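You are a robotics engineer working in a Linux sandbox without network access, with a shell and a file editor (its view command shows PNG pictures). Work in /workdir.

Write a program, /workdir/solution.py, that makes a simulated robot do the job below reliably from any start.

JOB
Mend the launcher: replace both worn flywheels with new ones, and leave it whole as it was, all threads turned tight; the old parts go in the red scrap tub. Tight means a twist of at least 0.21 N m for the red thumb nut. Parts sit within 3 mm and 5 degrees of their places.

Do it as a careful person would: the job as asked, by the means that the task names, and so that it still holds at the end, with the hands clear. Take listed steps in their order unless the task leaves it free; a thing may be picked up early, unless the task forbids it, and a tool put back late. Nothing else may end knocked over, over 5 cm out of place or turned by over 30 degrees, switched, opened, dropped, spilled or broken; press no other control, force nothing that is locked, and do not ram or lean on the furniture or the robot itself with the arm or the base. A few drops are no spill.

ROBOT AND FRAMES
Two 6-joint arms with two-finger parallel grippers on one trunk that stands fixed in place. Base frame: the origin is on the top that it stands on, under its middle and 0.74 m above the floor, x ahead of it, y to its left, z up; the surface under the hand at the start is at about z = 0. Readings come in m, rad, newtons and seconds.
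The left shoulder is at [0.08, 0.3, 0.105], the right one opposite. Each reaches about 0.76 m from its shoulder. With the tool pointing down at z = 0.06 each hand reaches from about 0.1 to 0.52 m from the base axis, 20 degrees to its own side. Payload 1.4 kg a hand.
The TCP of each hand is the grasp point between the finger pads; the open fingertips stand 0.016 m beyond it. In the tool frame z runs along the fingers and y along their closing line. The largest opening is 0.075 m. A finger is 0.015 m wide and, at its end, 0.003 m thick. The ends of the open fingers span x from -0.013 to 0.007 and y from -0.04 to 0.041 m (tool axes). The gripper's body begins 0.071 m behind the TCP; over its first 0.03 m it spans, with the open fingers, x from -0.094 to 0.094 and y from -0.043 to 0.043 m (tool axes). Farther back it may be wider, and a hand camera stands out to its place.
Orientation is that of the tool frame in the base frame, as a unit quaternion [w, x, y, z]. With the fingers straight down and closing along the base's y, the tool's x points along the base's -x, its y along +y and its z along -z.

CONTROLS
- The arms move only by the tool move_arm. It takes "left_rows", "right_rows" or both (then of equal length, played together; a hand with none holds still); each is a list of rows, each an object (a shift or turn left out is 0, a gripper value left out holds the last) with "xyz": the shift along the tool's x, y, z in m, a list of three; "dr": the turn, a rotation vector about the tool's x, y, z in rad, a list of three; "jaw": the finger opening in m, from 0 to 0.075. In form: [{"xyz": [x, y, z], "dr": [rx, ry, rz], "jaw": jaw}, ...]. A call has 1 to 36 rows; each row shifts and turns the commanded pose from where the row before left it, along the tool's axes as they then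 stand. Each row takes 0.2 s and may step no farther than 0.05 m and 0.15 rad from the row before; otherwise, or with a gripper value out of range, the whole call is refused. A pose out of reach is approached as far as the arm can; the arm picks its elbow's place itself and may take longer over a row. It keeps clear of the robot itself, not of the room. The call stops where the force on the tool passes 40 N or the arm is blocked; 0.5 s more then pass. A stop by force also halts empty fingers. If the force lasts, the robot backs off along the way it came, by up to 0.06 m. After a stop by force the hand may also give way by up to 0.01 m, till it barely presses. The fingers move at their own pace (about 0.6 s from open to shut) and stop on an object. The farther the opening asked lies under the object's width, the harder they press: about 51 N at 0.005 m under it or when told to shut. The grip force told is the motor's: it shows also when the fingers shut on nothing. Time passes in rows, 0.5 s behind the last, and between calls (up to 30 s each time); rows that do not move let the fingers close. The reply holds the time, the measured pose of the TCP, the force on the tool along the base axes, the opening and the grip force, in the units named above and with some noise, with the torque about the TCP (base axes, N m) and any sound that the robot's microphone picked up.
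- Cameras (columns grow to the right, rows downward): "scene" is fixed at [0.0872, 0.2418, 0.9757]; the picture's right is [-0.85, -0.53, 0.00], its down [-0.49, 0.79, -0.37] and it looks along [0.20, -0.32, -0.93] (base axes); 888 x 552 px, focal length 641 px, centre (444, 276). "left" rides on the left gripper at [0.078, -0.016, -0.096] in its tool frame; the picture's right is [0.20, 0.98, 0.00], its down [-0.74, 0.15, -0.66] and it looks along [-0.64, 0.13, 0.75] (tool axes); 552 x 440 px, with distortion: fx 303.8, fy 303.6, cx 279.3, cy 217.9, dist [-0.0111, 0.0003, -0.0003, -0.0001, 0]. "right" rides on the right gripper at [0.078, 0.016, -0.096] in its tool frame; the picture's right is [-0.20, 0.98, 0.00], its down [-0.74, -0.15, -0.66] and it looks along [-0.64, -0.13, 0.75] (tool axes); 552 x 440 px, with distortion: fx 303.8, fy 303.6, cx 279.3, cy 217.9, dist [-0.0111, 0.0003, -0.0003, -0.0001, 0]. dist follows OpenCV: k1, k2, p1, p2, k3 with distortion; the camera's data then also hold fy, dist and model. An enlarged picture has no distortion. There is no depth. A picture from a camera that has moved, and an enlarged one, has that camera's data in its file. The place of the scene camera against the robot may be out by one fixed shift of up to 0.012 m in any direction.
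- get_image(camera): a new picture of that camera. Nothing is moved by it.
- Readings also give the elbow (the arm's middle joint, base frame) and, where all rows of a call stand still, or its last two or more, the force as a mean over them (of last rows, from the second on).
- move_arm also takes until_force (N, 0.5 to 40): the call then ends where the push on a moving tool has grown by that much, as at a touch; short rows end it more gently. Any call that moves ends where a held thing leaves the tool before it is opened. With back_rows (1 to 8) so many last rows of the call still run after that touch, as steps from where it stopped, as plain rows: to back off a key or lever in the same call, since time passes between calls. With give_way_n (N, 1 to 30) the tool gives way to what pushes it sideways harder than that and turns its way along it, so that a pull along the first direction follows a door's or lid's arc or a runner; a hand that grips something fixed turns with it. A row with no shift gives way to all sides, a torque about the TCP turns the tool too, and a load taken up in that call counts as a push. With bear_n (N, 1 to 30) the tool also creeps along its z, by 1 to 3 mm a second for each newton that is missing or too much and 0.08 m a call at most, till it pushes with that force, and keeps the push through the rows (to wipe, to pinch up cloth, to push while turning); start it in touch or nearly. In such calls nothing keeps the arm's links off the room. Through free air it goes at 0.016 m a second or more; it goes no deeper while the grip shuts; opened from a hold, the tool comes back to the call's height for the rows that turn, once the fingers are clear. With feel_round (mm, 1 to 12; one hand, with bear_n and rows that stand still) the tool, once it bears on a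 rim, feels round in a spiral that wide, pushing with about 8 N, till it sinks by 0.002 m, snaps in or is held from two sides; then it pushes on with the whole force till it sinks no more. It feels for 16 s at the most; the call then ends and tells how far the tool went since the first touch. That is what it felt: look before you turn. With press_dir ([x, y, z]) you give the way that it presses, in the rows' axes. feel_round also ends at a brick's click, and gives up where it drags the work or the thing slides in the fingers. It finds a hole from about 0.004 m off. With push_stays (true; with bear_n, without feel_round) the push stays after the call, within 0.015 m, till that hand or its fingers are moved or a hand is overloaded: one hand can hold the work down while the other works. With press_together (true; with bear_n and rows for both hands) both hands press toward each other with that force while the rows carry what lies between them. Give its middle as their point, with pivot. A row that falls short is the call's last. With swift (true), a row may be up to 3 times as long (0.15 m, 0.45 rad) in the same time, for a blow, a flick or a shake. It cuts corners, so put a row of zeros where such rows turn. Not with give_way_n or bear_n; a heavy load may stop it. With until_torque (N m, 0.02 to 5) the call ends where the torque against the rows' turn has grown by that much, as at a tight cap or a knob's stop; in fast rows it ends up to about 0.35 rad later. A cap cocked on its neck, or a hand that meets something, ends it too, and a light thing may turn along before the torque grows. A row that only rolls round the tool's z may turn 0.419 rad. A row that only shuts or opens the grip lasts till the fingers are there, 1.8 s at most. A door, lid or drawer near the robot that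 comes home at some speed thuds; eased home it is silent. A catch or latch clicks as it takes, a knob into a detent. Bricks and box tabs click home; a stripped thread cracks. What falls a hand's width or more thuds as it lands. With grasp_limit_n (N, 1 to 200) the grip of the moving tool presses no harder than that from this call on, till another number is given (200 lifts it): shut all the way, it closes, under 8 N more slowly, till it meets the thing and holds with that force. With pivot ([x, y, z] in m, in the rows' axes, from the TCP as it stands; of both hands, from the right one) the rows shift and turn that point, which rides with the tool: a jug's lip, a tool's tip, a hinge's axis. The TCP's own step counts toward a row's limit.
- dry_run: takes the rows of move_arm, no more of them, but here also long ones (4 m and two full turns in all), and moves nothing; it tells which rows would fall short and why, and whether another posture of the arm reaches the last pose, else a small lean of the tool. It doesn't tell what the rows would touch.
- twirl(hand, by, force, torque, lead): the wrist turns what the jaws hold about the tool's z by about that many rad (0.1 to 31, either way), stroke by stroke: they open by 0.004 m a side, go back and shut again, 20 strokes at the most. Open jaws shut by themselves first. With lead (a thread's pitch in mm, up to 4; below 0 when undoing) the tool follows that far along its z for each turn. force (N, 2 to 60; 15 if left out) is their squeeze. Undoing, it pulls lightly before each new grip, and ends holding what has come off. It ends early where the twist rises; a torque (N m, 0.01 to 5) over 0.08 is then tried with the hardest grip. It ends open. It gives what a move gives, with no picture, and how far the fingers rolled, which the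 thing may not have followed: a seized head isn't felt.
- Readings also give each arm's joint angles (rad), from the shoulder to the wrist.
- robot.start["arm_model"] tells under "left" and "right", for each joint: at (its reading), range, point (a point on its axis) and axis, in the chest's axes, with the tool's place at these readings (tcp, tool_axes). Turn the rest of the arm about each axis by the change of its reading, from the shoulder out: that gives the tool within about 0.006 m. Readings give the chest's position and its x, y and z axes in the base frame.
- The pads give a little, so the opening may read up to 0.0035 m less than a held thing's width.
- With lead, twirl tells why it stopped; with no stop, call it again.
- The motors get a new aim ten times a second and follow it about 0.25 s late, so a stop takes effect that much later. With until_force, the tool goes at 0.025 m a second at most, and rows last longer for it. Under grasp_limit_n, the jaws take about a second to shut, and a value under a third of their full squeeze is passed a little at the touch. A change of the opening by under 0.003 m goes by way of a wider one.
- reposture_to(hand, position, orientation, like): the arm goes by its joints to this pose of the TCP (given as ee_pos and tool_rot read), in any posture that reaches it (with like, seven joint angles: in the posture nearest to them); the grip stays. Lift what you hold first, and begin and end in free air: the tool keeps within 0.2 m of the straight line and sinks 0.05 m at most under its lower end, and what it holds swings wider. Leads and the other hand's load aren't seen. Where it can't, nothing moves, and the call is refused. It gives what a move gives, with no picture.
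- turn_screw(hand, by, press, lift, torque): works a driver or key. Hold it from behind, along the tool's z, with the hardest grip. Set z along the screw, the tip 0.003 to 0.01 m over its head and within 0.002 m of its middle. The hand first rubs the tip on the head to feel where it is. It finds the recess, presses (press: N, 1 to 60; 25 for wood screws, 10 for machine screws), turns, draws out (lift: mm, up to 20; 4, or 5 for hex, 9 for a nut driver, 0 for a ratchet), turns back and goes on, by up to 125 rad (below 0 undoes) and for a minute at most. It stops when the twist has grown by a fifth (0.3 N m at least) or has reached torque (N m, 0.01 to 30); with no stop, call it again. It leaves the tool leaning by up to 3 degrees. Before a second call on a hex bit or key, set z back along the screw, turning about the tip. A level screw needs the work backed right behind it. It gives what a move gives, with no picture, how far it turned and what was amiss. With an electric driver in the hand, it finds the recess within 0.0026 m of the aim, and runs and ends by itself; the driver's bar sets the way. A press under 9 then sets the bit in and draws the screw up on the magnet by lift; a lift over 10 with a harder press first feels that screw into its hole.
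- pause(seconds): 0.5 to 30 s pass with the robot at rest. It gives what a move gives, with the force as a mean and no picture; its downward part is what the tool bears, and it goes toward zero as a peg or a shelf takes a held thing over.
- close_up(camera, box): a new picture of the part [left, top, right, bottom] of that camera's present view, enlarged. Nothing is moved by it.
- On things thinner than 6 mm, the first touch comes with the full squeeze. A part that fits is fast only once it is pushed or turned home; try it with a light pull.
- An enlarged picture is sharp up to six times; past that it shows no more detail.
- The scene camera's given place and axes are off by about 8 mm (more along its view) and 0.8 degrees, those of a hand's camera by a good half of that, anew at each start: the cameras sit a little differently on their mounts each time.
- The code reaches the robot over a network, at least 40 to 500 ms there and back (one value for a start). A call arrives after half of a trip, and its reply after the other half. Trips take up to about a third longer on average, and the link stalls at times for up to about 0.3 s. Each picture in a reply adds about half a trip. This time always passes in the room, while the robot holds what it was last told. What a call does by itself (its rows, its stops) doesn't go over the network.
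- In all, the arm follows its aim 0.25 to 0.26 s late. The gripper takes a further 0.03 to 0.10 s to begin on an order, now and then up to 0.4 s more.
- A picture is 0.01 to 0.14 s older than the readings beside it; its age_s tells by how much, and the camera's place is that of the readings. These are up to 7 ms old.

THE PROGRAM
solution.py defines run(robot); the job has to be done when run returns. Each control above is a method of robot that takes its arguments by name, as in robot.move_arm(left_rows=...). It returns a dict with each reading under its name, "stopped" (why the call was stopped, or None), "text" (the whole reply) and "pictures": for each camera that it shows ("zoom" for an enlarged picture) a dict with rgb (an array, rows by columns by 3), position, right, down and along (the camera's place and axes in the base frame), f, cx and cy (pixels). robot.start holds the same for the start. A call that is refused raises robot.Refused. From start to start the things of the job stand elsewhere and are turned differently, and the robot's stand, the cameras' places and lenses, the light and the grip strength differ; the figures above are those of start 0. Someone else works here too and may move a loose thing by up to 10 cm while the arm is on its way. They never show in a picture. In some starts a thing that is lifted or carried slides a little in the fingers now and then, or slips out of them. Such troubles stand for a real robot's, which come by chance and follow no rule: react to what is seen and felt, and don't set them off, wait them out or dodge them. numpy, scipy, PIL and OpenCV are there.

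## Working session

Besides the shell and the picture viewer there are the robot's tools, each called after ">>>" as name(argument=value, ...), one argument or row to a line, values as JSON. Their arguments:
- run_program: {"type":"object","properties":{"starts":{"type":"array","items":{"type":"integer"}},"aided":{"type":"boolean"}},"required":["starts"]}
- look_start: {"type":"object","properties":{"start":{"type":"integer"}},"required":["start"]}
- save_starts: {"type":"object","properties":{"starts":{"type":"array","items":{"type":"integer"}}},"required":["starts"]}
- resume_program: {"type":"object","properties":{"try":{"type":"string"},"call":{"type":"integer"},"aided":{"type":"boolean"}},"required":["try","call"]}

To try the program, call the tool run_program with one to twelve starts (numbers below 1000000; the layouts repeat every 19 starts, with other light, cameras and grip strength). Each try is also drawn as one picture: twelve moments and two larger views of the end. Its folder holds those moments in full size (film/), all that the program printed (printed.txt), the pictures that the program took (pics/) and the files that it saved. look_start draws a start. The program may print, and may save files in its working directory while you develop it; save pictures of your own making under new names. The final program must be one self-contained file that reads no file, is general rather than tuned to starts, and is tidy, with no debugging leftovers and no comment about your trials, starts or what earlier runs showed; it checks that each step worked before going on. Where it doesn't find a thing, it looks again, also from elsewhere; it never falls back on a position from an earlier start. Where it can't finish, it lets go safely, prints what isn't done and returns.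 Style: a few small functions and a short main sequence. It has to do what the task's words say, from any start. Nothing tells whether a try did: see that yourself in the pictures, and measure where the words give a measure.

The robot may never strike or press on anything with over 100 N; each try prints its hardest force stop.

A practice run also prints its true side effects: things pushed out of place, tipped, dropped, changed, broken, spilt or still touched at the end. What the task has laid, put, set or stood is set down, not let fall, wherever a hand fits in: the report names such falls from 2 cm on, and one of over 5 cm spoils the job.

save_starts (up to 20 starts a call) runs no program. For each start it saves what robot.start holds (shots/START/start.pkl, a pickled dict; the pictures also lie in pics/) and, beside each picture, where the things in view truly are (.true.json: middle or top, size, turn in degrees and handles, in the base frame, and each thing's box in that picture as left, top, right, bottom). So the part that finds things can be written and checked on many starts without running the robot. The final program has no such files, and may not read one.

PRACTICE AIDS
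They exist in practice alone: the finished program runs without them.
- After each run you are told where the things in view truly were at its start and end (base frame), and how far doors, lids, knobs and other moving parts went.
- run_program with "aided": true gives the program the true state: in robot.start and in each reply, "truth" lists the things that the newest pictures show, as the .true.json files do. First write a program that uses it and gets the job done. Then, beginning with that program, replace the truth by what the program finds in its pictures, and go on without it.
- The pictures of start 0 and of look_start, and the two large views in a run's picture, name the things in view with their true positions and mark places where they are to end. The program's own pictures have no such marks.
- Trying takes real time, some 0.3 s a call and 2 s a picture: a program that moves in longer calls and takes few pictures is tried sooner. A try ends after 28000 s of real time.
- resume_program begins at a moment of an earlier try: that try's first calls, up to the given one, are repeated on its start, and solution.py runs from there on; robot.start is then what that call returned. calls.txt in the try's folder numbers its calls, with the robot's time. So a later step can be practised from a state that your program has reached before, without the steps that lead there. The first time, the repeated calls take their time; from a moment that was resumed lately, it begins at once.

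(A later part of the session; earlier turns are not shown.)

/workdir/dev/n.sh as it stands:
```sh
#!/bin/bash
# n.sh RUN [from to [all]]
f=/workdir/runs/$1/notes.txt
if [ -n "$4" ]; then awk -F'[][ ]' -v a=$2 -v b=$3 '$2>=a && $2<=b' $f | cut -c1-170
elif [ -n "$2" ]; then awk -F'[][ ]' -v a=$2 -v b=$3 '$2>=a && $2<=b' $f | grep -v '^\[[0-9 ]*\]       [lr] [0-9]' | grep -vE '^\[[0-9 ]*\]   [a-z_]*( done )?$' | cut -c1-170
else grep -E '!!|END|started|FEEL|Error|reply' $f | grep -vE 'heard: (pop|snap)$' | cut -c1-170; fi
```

>>> run_program(
  starts=[0,1,2],
  aided=true,
)

```text
start 0: the program ran to its end; ended at 1127 s after 511 calls; force stops 0; side effects: none; picture: runs/022_start0/film.png
truly, at the start (base frame, m): launcher base middle [0.213, 0.09, 0.062], turned -98.0 degrees; wheel guard middle [0.213, 0.09, 0.104], turned -98.0 degrees; new flywheel middle [0.403, -0.105, 0.01], turned -115.0 degrees; new flywheel middle [0.414, 0.004, 0.01], turned -38.0 degrees; red thumb nut middle [0.228, 0.199, 0.115], turned -98.0 degrees; red thumb nut middle [0.198, -0.019, 0.115], turned -98.0 degrees; worn flywheel middle [0.22, 0.14, 0.069], turned -98.0 degrees; worn flywheel middle [0.206, 0.039, 0.069], turned -98.0 degrees; red scrap tub top [0.332, -0.245, 0.004], turned -90.0 degrees; scrap tub middle [0.332, -0.245, 0.018], turned -90.0 degrees; drum gear middle [0.422, -0.405, 0.018], turned -79.0 degrees; double gear middle [0.337, -0.415, 0.01], turned -73.0 degrees; steel axle middle [0.252, -0.42, 0.035], turned -90.0 degrees; double gear middle [0.412, -0.495, 0.01], turned -56.0 degrees; crank pinion middle [0.332, -0.5, 0.028], turned -90.0 degrees; axle block middle [0.252, -0.465, 0.011], turned -90.0 degrees
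truly, at the end (base frame, m): launcher base middle [0.214, 0.089, 0.062], turned -98.0 degrees; wheel guard middle [0.214, 0.09, 0.104], turned -98.0 degrees; new flywheel middle [0.207, 0.039, 0.069], turned 94.0 degrees; new flywheel middle [0.221, 0.14, 0.069], turned 43.0 degrees; red thumb nut middle [0.229, 0.198, 0.115], turned -12.0 degrees; red thumb nut middle [0.198, -0.02, 0.115], turned -73.0 degrees; worn flywheel middle [0.362, -0.244, 0.014], turned 145.0 degrees; worn flywheel middle [0.298, -0.245, 0.014], turned -94.0 degrees; red scrap tub top [0.332, -0.245, 0.004], turned -90.0 degrees; steel axle middle [0.252, -0.45, 0.035], turned -90.0 degrees; steel axle middle [0.252, -0.48, 0.035], turned -90.0 degrees; steel axle middle [0.252, -0.42, 0.035], turned -90.0 degrees; steel axle middle [0.252, -0.51, 0.035], turned -90.0 degrees; axle block middle [0.252, -0.465, 0.011], turned -90.0 degrees; crank pinion middle [0.332, -0.5, 0.028], turned -90.0 degrees; double gear middle [0.337, -0.415, 0.01], turned -73.0 degrees
The launcher is mended.

start 1: the program ran to its end; ended at 1138 s after 605 calls; force stops 0; side effects: none; picture: runs/022_start1/film.png
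truly, at the start (base frame, m): launcher base middle [0.406, 0.108, 0.062], turned -98.0 degrees; wheel guard middle [0.406, 0.108, 0.104], turned -98.0 degrees; new flywheel middle [0.276, 0.355, 0.01], turned 54.0 degrees; new flywheel middle [0.379, 0.312, 0.01], turned 33.0 degrees; red thumb nut middle [0.422, 0.217, 0.115], turned -98.0 degrees; red thumb nut middle [0.39, -0.001, 0.115], turned -98.0 degrees; worn flywheel middle [0.413, 0.158, 0.069], turned -98.0 degrees; worn flywheel middle [0.398, 0.058, 0.069], turned -98.0 degrees; red scrap tub top [0.332, -0.145, 0.004], turned -90.0 degrees; drum gear middle [0.422, -0.305, 0.018], turned -79.0 degrees; double gear middle [0.337, -0.315, 0.01], turned -73.0 degrees; double gear middle [0.412, -0.395, 0.01], turned -56.0 degrees; crank pinion middle [0.332, -0.4, 0.028], turned -90.0 degrees; scrap tub middle [0.332, -0.145, 0.018], turned -90.0 degrees; bearing bridge middle [0.402, -0.6, 0.016], turned -90.0 degrees; bridge rest middle [0.402, -0.6, 0.006], turned -90.0 degrees
truly, at the end (base frame, m): launcher base middle [0.405, 0.108, 0.062], turned -98.0 degrees; wheel guard middle [0.217, 0.104, 0.004], turned 76.0 degrees; new flywheel middle [0.276, 0.355, 0.01], turned 54.0 degrees; new flywheel middle [0.379, 0.312, 0.01], turned 33.0 degrees; red thumb nut middle [0.313, 0.231, 0.007], turned 27.0 degrees; red thumb nut middle [0.294, 0.053, 0.007], turned -80.0 degrees; worn flywheel middle [0.412, 0.158, 0.069], turned -98.0 degrees; steel axle middle [0.252, -0.41, 0.035], turned -90.0 degrees; steel axle middle [0.252, -0.38, 0.035], turned -90.0 degrees; axle block middle [0.252, -0.365, 0.011], turned -90.0 degrees; crank pinion middle [0.332, -0.4, 0.028], turned -90.0 degrees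; double gear middle [0.337, -0.315, 0.01], turned -73.0 degrees; double gear middle [0.412, -0.395, 0.01], turned -56.0 degrees; bearing bridge middle [0.402, -0.6, 0.016], turned -90.0 degrees; bridge rest middle [0.402, -0.6, 0.006], turned -90.0 degrees; drum gear middle [0.422, -0.305, 0.018], turned -79.0 degrees
Trying again: the launcher is not where it was.
Trying again: the launcher is not where it was.
Trying again: the launcher is not where it was.
Trying again: the launcher is not where it was.
Trying again: the launcher is not where it was.
Trying again: the launcher is not where it was.
Trying again: the launcher is not where it was.
Trying again: the launcher is not where it was.
Stopping: every attempt with the worn flywheel failed. Not done: scrap (worn flywheel), fit on (new flywheel), fit on (new flywheel), fit on (guard), tighten (thumb nut), tighten (thumb nut)

start 2: the program ran to its end; ended at 1308 s after 614 calls; force stops 0; side effects: none; picture: runs/022_start2/film.png
truly, at the start (base frame, m): launcher base middle [0.288, -0.002, 0.062], turned -133.0 degrees; wheel guard middle [0.288, -0.002, 0.104], turned -133.0 degrees; new flywheel middle [0.223, 0.22, 0.01], turned 49.0 degrees; new flywheel middle [0.341, 0.22, 0.01], turned -100.0 degrees; red thumb nut middle [0.364, 0.078, 0.115], turned -133.0 degrees; red thumb nut middle [0.213, -0.082, 0.115], turned -133.0 degrees; worn flywheel middle [0.324, 0.035, 0.069], turned -133.0 degrees; worn flywheel middle [0.253, -0.039, 0.069], turned -133.0 degrees; red scrap tub top [0.332, -0.245, 0.004], turned -90.0 degrees; scrap tub middle [0.332, -0.245, 0.018], turned -90.0 degrees; drum gear middle [0.422, -0.405, 0.018], turned -79.0 degrees; double gear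 middle [0.337, -0.415, 0.01], turned -73.0 degrees; double gear middle [0.412, -0.495, 0.01], turned -56.0 degrees; axle block middle [0.252, -0.465, 0.011], turned -90.0 degrees; steel axle middle [0.252, -0.48, 0.035], turned -90.0 degrees; launcher leaflet middle [0.61, -0.141, 0.133], turned -92.0 degrees
truly, at the end (base frame, m): launcher base middle [0.289, -0.004, 0.062], turned -134.0 degrees; wheel guard middle [0.289, -0.004, 0.104], turned -134.0 degrees; new flywheel middle [0.253, -0.041, 0.069], turned 168.0 degrees; new flywheel middle [0.324, 0.033, 0.069], turned -126.0 degrees; red thumb nut middle [0.365, 0.075, 0.115], turned -53.0 degrees; red thumb nut middle [0.212, -0.083, 0.115], turned -110.0 degrees; worn flywheel middle [0.367, -0.246, 0.014], turned 82.0 degrees; worn flywheel middle [0.289, -0.248, 0.014], turned -134.0 degrees; red scrap tub top [0.332, -0.245, 0.004], turned -90.0 degrees; steel axle middle [0.252, -0.45, 0.035], turned -90.0 degrees; steel axle middle [0.252, -0.48, 0.035], turned -90.0 degrees; steel axle middle [0.252, -0.42, 0.035], turned -90.0 degrees; steel axle middle [0.252, -0.51, 0.035], turned -90.0 degrees; axle block middle [0.252, -0.465, 0.011], turned -90.0 degrees; crank pinion middle [0.332, -0.5, 0.028], turned -90.0 degrees; double gear middle [0.337, -0.415, 0.01], turned -73.0 degrees
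Trying again: the thumb nut does not get tight.
The launcher is mended.
```

```bash
cd /workdir && dev/n.sh 022_start0; dev/n.sh 022_start2;  grep -h twist runs/022_start0/notes.txt runs/022_start2/notes.txt | cut -c1-140; grep -n 'MOVE' runs/022_start1/notes.txt; dev/n.sh 022_start1 210 275
```

```text
[224 531]     started True -12.4
[247 577]     started True -12.4
[277 618]     started True -13.4
[301 663]     started True -8.4
[436 919]     started True -8.7
[510 1123] !! The launcher is mended.
[511 1127] END real 1502
[224 529]     started False -1.6
[226 547]       reply None the left tool went since the first touch: [0.0003, -0.0013, -0.0001]
[226 547]     FEEL [243.19 -39.01 109.21]
[227 548]     started False -2.6
[237 564]     started False -3.6
[239 583]       reply None the left tool went since the first touch: [0.0002, -0.0013, -0.0001]
[239 583]     FEEL [242.99 -38.56 108.9 ]
[240 584]     started False -3.1
[248 596]     started True -10.7
[271 635]     started True -9.7
[299 678]     started False 0.8
[301 697]       reply stopped in row 2 (left hand): it sank and bears again, or is held from two sides; the commanded pose is now the measured one the left tool went sinc
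[301 697]     FEEL [280.15   7.56 116.57]
[303 698]     started True -8.9
[322 732]     started True -10.0
[417 922] !! Trying again: the thumb nut does not get tight.
[528 1114]     started True -8.5
[613 1303] !! The launcher is mended.
[614 1308] END real 1710
[314 679]     twist 0.027 first 0.04 last 0.02 <red t [220. 298.   7.] -51.0 0> <red t [198. -19. 123.] -41.0 0>
[334 741]     twist 0.047 first 0.03 last 0.07 <red t [220. 298.   7.] -51.0 0> <red t [198. -19. 117.] -89.0 0>
[338 750]     twist 0.067 first 0.1 last 0.03 <red t [220. 298.   7.] -51.0 0> <red t [198. -19. 117.] 107.0 0>
[342 757]     twist 0.073 first 0.08 last 0.05 <red t [220. 298.   7.] -51.0 0> <red t [198. -19. 117.] 31.0 0>
[346 763]     twist 0.033 first 0.05 last 0.03 <red t [220. 298.   7.] -51.0 0> <red t [198. -19. 116.] -37.0 0>
[350 770]     twist 0.06 first 0.09 last 0.05 <red t [220. 298.   7.] -51.0 0> <red t [198. -19. 116.] -104.0 0>
[354 777]     twist 0.067 first 0.1 last 0.04 <red t [220. 298.   7.] -51.0 0> <red t [198. -19. 116.] -172.0 0>
[358 783]     twist 0.067 first 0.1 last 0.04 <red t [220. 298.   7.] -51.0 0> <red t [198. -19. 116.] 121.0 0>
[362 790]     twist 0.063 first 0.06 last 0.06 <red t [220. 298.   7.] -51.0 0> <red t [198. -19. 115.] 51.0 0>
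[366 796]     twist 0.08 first 0.09 last 0.08 <red t [220. 298.   7.] -51.0 0> <red t [199. -19. 115.] -16.0 0>
[370 803]     twist 0.24 first 0.36 last 0.2 <red t [220. 298.   7.] -51.0 0> <red t [199. -19. 115.] -60.0 0>
[374 809]     twist 0.08 first 0.12 last 0.1 <red t [220. 298.   7.] -51.0 0> <red t [199. -19. 115.] -65.0 0>
[378 816]     twist 0.13 first 0.16 last 0.1 <red t [220. 298.   7.] -51.0 0> <red t [199. -19. 115.] -67.0 0>
[382 822]     twist 0.157 first 0.17 last 0.13 <red t [220. 298.   7.] -51.0 0> <red t [199. -19. 115.] -68.0 0>
[386 828]     twist 0.143 first 0.17 last 0.15 <red t [220. 298.   7.] -51.0 0> <red t [198. -19. 115.] -68.0 0>
[390 835]     twist 0.127 first 0.13 last 0.12 <red t [220. 298.   7.] -51.0 0> <red t [198. -19. 115.] -68.0 0>
[394 842]     twist 0.163 first 0.19 last 0.15 <red t [220. 298.   7.] -51.0 0> <red t [198. -20. 115.] -69.0 0>
[398 849]     twist 0.157 first 0.17 last 0.13 <red t [220. 298.   7.] -51.0 0> <red t [198. -20. 115.] -69.0 0>
[402 855]     twist 0.177 first 0.24 last 0.16 <red t [220. 298.   7.] -51.0 0> <red t [198. -20. 115.] -69.0 0>
[406 862]     twist 0.227 first 0.25 last 0.21 <red t [220. 298.   7.] -51.0 0> <red t [198. -20. 115.] -69.0 0>
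[410 868]     twist 0.23 first 0.27 last 0.17 <red t [220. 298.   7.] -51.0 0> <red t [198. -20. 115.] -70.0 0>
[414 874]     twist 0.293 first 0.33 last 0.25 <red t [220. 298.   7.] -51.0 0> <red t [198. -20. 115.] -73.0 0>
[418 880]     twist 0.317 first 0.37 last 0.27 <red t [220. 298.   7.] -51.0 0> <red t [198. -20. 115.] -73.0 0>
[450 937]     twist 0.027 first 0.06 last 0.02 <red t [229. 198. 122.] 16.0 0> <red t [198. -20. 115.] -73.0 0>
[482 1063]     twist 0.047 first 0.03 last 0.04 <red t [229. 198. 116.] -59.0 0> <red t [198. -20. 115.] -74.0 0>
[486 1074]     twist 0.073 first 0.07 last 0.08 <red t [229. 198. 116.] 175.0 0> <red t [198. -20. 115.] -73.0 0>
[490 1084]     twist 0.07 first 0.1 last 0.01 <red t [229. 198. 115.] 49.0 0> <red t [198. -20. 115.] -73.0 0>
[494 1092]     twist 0.26 first 0.36 last 0.2 <red t [229. 198. 115.] -9.0 0> <red t [198. -20. 115.] -73.0 0>
[498 1101]     twist 0.233 first 0.29 last 0.18 <red t [229. 198. 115.] -10.0 0> <red t [198. -20. 115.] -73.0 0>
[502 1109]     twist 0.257 first 0.31 last 0.19 <red t [229. 198. 115.] -10.0 0> <red t [198. -20. 115.] -73.0 0>
[506 1117]     twist 0.327 first 0.41 last 0.32 <red t [229. 198. 115.] -12.0 0> <red t [198. -20. 115.] -73.0 0>
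[335 749]     twist 0.033 first 0.04 last 0.05 <red t [411. 168.   7.] -24.0 0> <red t [213. -82. 123.] -69.0 0>
[357 819]     twist 0.073 first 0.09 last 0.05 <red t [411. 168.   7.] -24.0 0> <red t [213. -82. 117.] 142.0 0>
[361 828]     twist 0.043 first 0.06 last 0.04 <red t [411. 168.   7.] -24.0 0> <red t [213. -82. 116.] -16.0 0>
[365 835]     twist 0.06 first 0.09 last 0.04 <red t [411. 168.   7.] -24.0 0> <red t [213. -82. 116.] -91.0 0>
[369 842]     twist 0.063 first 0.04 last 0.06 <red t [411. 168.   7.] -24.0 0> <red t [213. -82. 116.] -158.0 0>
[373 848]     twist 0.07 first 0.1 last 0.05 <red t [411. 168.   7.] -24.0 0> <red t [213. -82. 116.] 133.0 0>
[377 855]     twist 0.08 first 0.08 last 0.09 <red t [411. 168.   7.] -24.0 0> <red t [213. -82. 115.] 66.0 0>
[381 861]     twist 0.087 first 0.08 last 0.12 <red t [411. 168.   7.] -24.0 0> <red t [213. -82. 115.] -3.0 0>
[385 868]     twist 0.12 first 0.14 last 0.09 <red t [411. 168.   7.] -24.0 0> <red t [213. -82. 115.] -69.0 0>
[389 875]     twist 0.287 first 0.38 last 0.22 <red t [411. 168.   7.] -24.0 0> <red t [213. -82. 115.] -92.0 0>
[393 882]     twist 0.19 first 0.19 last 0.16 <red t [411. 168.   7.] -24.0 0> <red t [213. -83. 115.] -94.0 0>
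[397 889]     twist 0.247 first 0.28 last 0.21 <red t [411. 168.   7.] -24.0 0> <red t [213. -83. 115.] -95.0 0>
[401 896]     twist 0.243 first 0.31 last 0.19 <red t [411. 168.   7.] -24.0 0> <red t [213. -83. 115.] -97.0 0>
[405 902]     twist 0.29 first 0.39 last 0.23 <red t [411. 168.   7.] -24.0 0> <red t [213. -83. 115.] -98.0 0>
[409 909]     twist 0.277 first 0.36 last 0.23 <red t [411. 168.   7.] -24.0 0> <red t [213. -83. 115.] -102.0 0>
[413 916]     twist 0.207 first 0.21 last 0.17 <red t [411. 168.   7.] -24.0 0> <red t [213. -83. 115.] -103.0 0>
[417 922]     twist 0.273 first 0.3 last 0.23 <red t [411. 168.   7.] -24.0 0> <red t [213. -83. 115.] -104.0 0>
[428 940]     twist 0.047 first 0.08 last 0.04 <red t [411. 168.   7.] -24.0 0> <red t [213. -83. 115.] -104.0 0>
[432 946]     twist 0.153 first 0.2 last 0.14 <red t [411. 168.   7.] -24.0 0> <red t [213. -83. 115.] -104.0 0>
[436 954]     twist 0.133 first 0.16 last 0.12 <red t [411. 168.   7.] -24.0 0> <red t [213. -83. 115.] -104.0 0>
[440 960]     twist 0.163 first 0.17 last 0.17 <red t [411. 168.   7.] -24.0 0> <red t [213. -83. 115.] -104.0 0>
[444 968]     twist 0.13 first 0.16 last 0.09 <red t [411. 168.   7.] -24.0 0> <red t [213. -83. 115.] -104.0 0>
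[448 975]     twist 0.133 first 0.15 last 0.11 <red t [411. 168.   7.] -24.0 0> <red t [213. -83. 115.] -104.0 0>
[452 982]     twist 0.147 first 0.19 last 0.14 <red t [411. 168.   7.] -24.0 0> <red t [213. -83. 115.] -104.0 0>
[456 989]     twist 0.087 first 0.06 last 0.09 <red t [411. 168.   7.] -24.0 0> <red t [212. -83. 115.] -105.0 0>
[460 996]     twist 0.157 first 0.23 last 0.12 <red t [411. 168.   7.] -24.0 0> <red t [212. -83. 115.] -106.0 0>
[464 1003]     twist 0.13 first 0.14 last 0.14 <red t [411. 168.   7.] -24.0 0> <red t [212. -83. 115.] -106.0 0>
[468 1010]     twist 0.183 first 0.23 last 0.16 <red t [411. 168.   7.] -24.0 0> <red t [212. -83. 115.] -106.0 0>
[472 1017]     twist 0.137 first 0.15 last 0.14 <red t [411. 168.   7.] -24.0 0> <red t [212. -83. 115.] -106.0 0>
[476 1024]     twist 0.157 first 0.16 last 0.17 <red t [411. 168.   7.] -24.0 0> <red t [212. -83. 115.] -107.0 0>
[480 1031]     twist 0.18 first 0.22 last 0.15 <red t [411. 168.   7.] -24.0 0> <red t [212. -83. 115.] -107.0 0>
[484 1038]     twist 0.183 first 0.24 last 0.15 <red t [411. 168.   7.] -24.0 0> <red t [212. -83. 115.] -107.0 0>
[488 1045]     twist 0.203 first 0.22 last 0.21 <red t [411. 168.   7.] -24.0 0> <red t [212. -83. 115.] -107.0 0>
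[492 1052]     twist 0.233 first 0.27 last 0.19 <red t [411. 168.   7.] -24.0 0> <red t [212. -83. 115.] -107.0 0>
[496 1059]     twist 0.283 first 0.3 last 0.27 <red t [411. 168.   7.] -24.0 0> <red t [212. -83. 115.] -108.0 0>
[500 1065]     twist 0.32 first 0.38 last 0.25 <red t [411. 168.   7.] -24.0 0> <red t [212. -83. 115.] -108.0 0>
[504 1072]     twist 0.27 first 0.31 last 0.22 <red t [411. 168.   7.] -24.0 0> <red t [212. -83. 115.] -109.0 0>
[508 1079]     twist 0.367 first 0.42 last 0.32 <red t [411. 168.   7.] -24.0 0> <red t [212. -83. 115.] -110.0 0>
[541 1131]     twist 0.037 first 0.04 last 0.03 <red t [364.  75. 123.] -24.0 0> <red t [212. -83. 115.] -110.0 0>
[565 1212]     twist 0.047 first 0.05 last 0.03 <red t [365.  75. 117.] -144.0 0> <red t [212. -83. 115.] -110.0 0>
[569 1221]     twist 0.03 first 0.03 last 0.01 <red t [365.  75. 117.] 74.0 0> <red t [212. -83. 115.] -110.0 0>
[573 1230]     twist 0.06 first 0.11 last 0.04 <red t [365.  75. 116.] -57.0 0> <red t [212. -83. 115.] -110.0 0>
[577 1238]     twist 0.06 first 0.11 last 0.04 <red t [365.  75. 116.] -125.0 0> <red t [212. -83. 115.] -110.0 0>
[581 1245]     twist 0.06 first 0.08 last 0.06 <red t [365.  75. 116.] 169.0 0> <red t [212. -83. 115.] -110.0 0>
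[585 1253]     twist 0.04 first 0.08 last 0.01 <red t [365.  75. 115.] 101.0 0> <red t [212. -83. 115.] -110.0 0>
[589 1260]     twist 0.07 first 0.09 last 0.06 <red t [365.  75. 115.] 33.0 0> <red t [212. -83. 115.] -110.0 0>
[593 1267]     twist 0.203 first 0.28 last 0.15 <red t [365.  75. 115.] -34.0 0> <red t [212. -83. 115.] -110.0 0>
[597 1275]     twist 0.203 first 0.25 last 0.18 <red t [365.  75. 115.] -47.0 0> <red t [212. -83. 115.] -110.0 0>
[601 1283]     twist 0.253 first 0.32 last 0.21 <red t [365.  75. 115.] -49.0 0> <red t [212. -83. 115.] -110.0 0>
[605 1290]     twist 0.263 first 0.31 last 0.25 <red t [365.  75. 115.] -49.0 0> <red t [212. -83. 115.] -110.0 0>
[609 1297]     twist 0.333 first 0.43 last 0.29 <red t [365.  75. 115.] -53.0 0> <red t [212. -83. 115.] -110.0 0>
1:[0 0] MOVE 0 get_bearings launcher  real 0
60:[56 114] MOVE 1 set_aside thumb nut  real 151
132:[117 310] MOVE 2 set_aside thumb nut  real 422
202:[176 478] MOVE 3 set_aside guard  real 634
228:[194 512] MOVE 4 scrap worn flywheel  real 675
256:[212 547] MOVE 5 scrap worn flywheel  real 713
[212 547]     locate worn flywheel r212 116/127,118/127 sd=0.5 at [ 301.01 -149.57    2.28] yaw 1.1 d=[ 0.4  -0.2   0.44]
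[212 547]   let_go done <worn  298 -146 14 y173 t0>
[212 547] MOVE 5 scrap worn flywheel  real 713
[212 547]   plan worn flywheel at [415.07 155.7   60.7 ] left tilt 0.5 relay False
[216 556]     locate launcher l216 30/58 sd=None at [407.78 105.51   1.46] yaw 81.6 d=[0.12 0.81 1.46] e=[-0.87  0.26 -1.45] [-0.09 -0.26  0.04]
[218 558]     locate launcher l218 34/42 sd=None at [407.78 105.51   1.46] yaw 81.6 d=[0.12 0.81 1.46] e=[-0.82  0.17 -1.65] [-0.09 -0.26  0.04]
[220 560]     locate launcher l220 57/57,57/57 sd=None at [407.78 105.51   1.46] yaw 81.6 d=[0.12 0.81 1.46] e=[-0.76  0.09 -1.4 ] [-0.08 -0.26  0.06]
[222 563]     locate launcher l222 18/40 sd=None at [407.78 105.51   1.46] yaw 81.6 d=[0.12 0.81 1.46] e=[-0.85  0.22 -1.6 ] [-0.09 -0.26  0.04]
[224 565]     locate launcher l224 44/44,44/44 sd=None at [407.78 105.51   1.46] yaw 81.6 d=[0.12 0.81 1.46] e=[-0.6   0.04 -1.35] [-0.08 -0.26  0.06]
[224 565] !! Trying again: the launcher is not where it was.
[267 624]     locate launcher l238 92/94,92/94,83/93 sd=0.9 at [406.15 103.67  -0.41] yaw 81.4 d=[-1.82 -0.37 -0.48] e=[ 4.62 -2.85  0.32] [-0.   -0.05 -1.42]
[267 624]   plan worn flywheel at [413.91 154.29  58.4 ] left tilt 0.5 relay False
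[270 638]     locate launcher l270 54/54 sd=None at [406.15 103.67  -0.41] yaw 81.4 d=[-0.32 -0.1  -0.41] e=[0.19 0.43 0.56] [-0.04  0.22 -0.19]
[272 640]     locate launcher l272 33/45 sd=None at [406.15 103.67  -0.41] yaw 81.4 d=[-0.32 -0.1  -0.41] e=[0.15 0.55 0.71] [-0.04  0.22 -0.19]
[274 642]     locate launcher l274 55/55,55/55 sd=None at [406.15 103.67  -0.41] yaw 81.4 d=[-0.32 -0.1  -0.41] e=[-0.1   0.48  0.62] [-0.04  0.2  -0.2 ]
```

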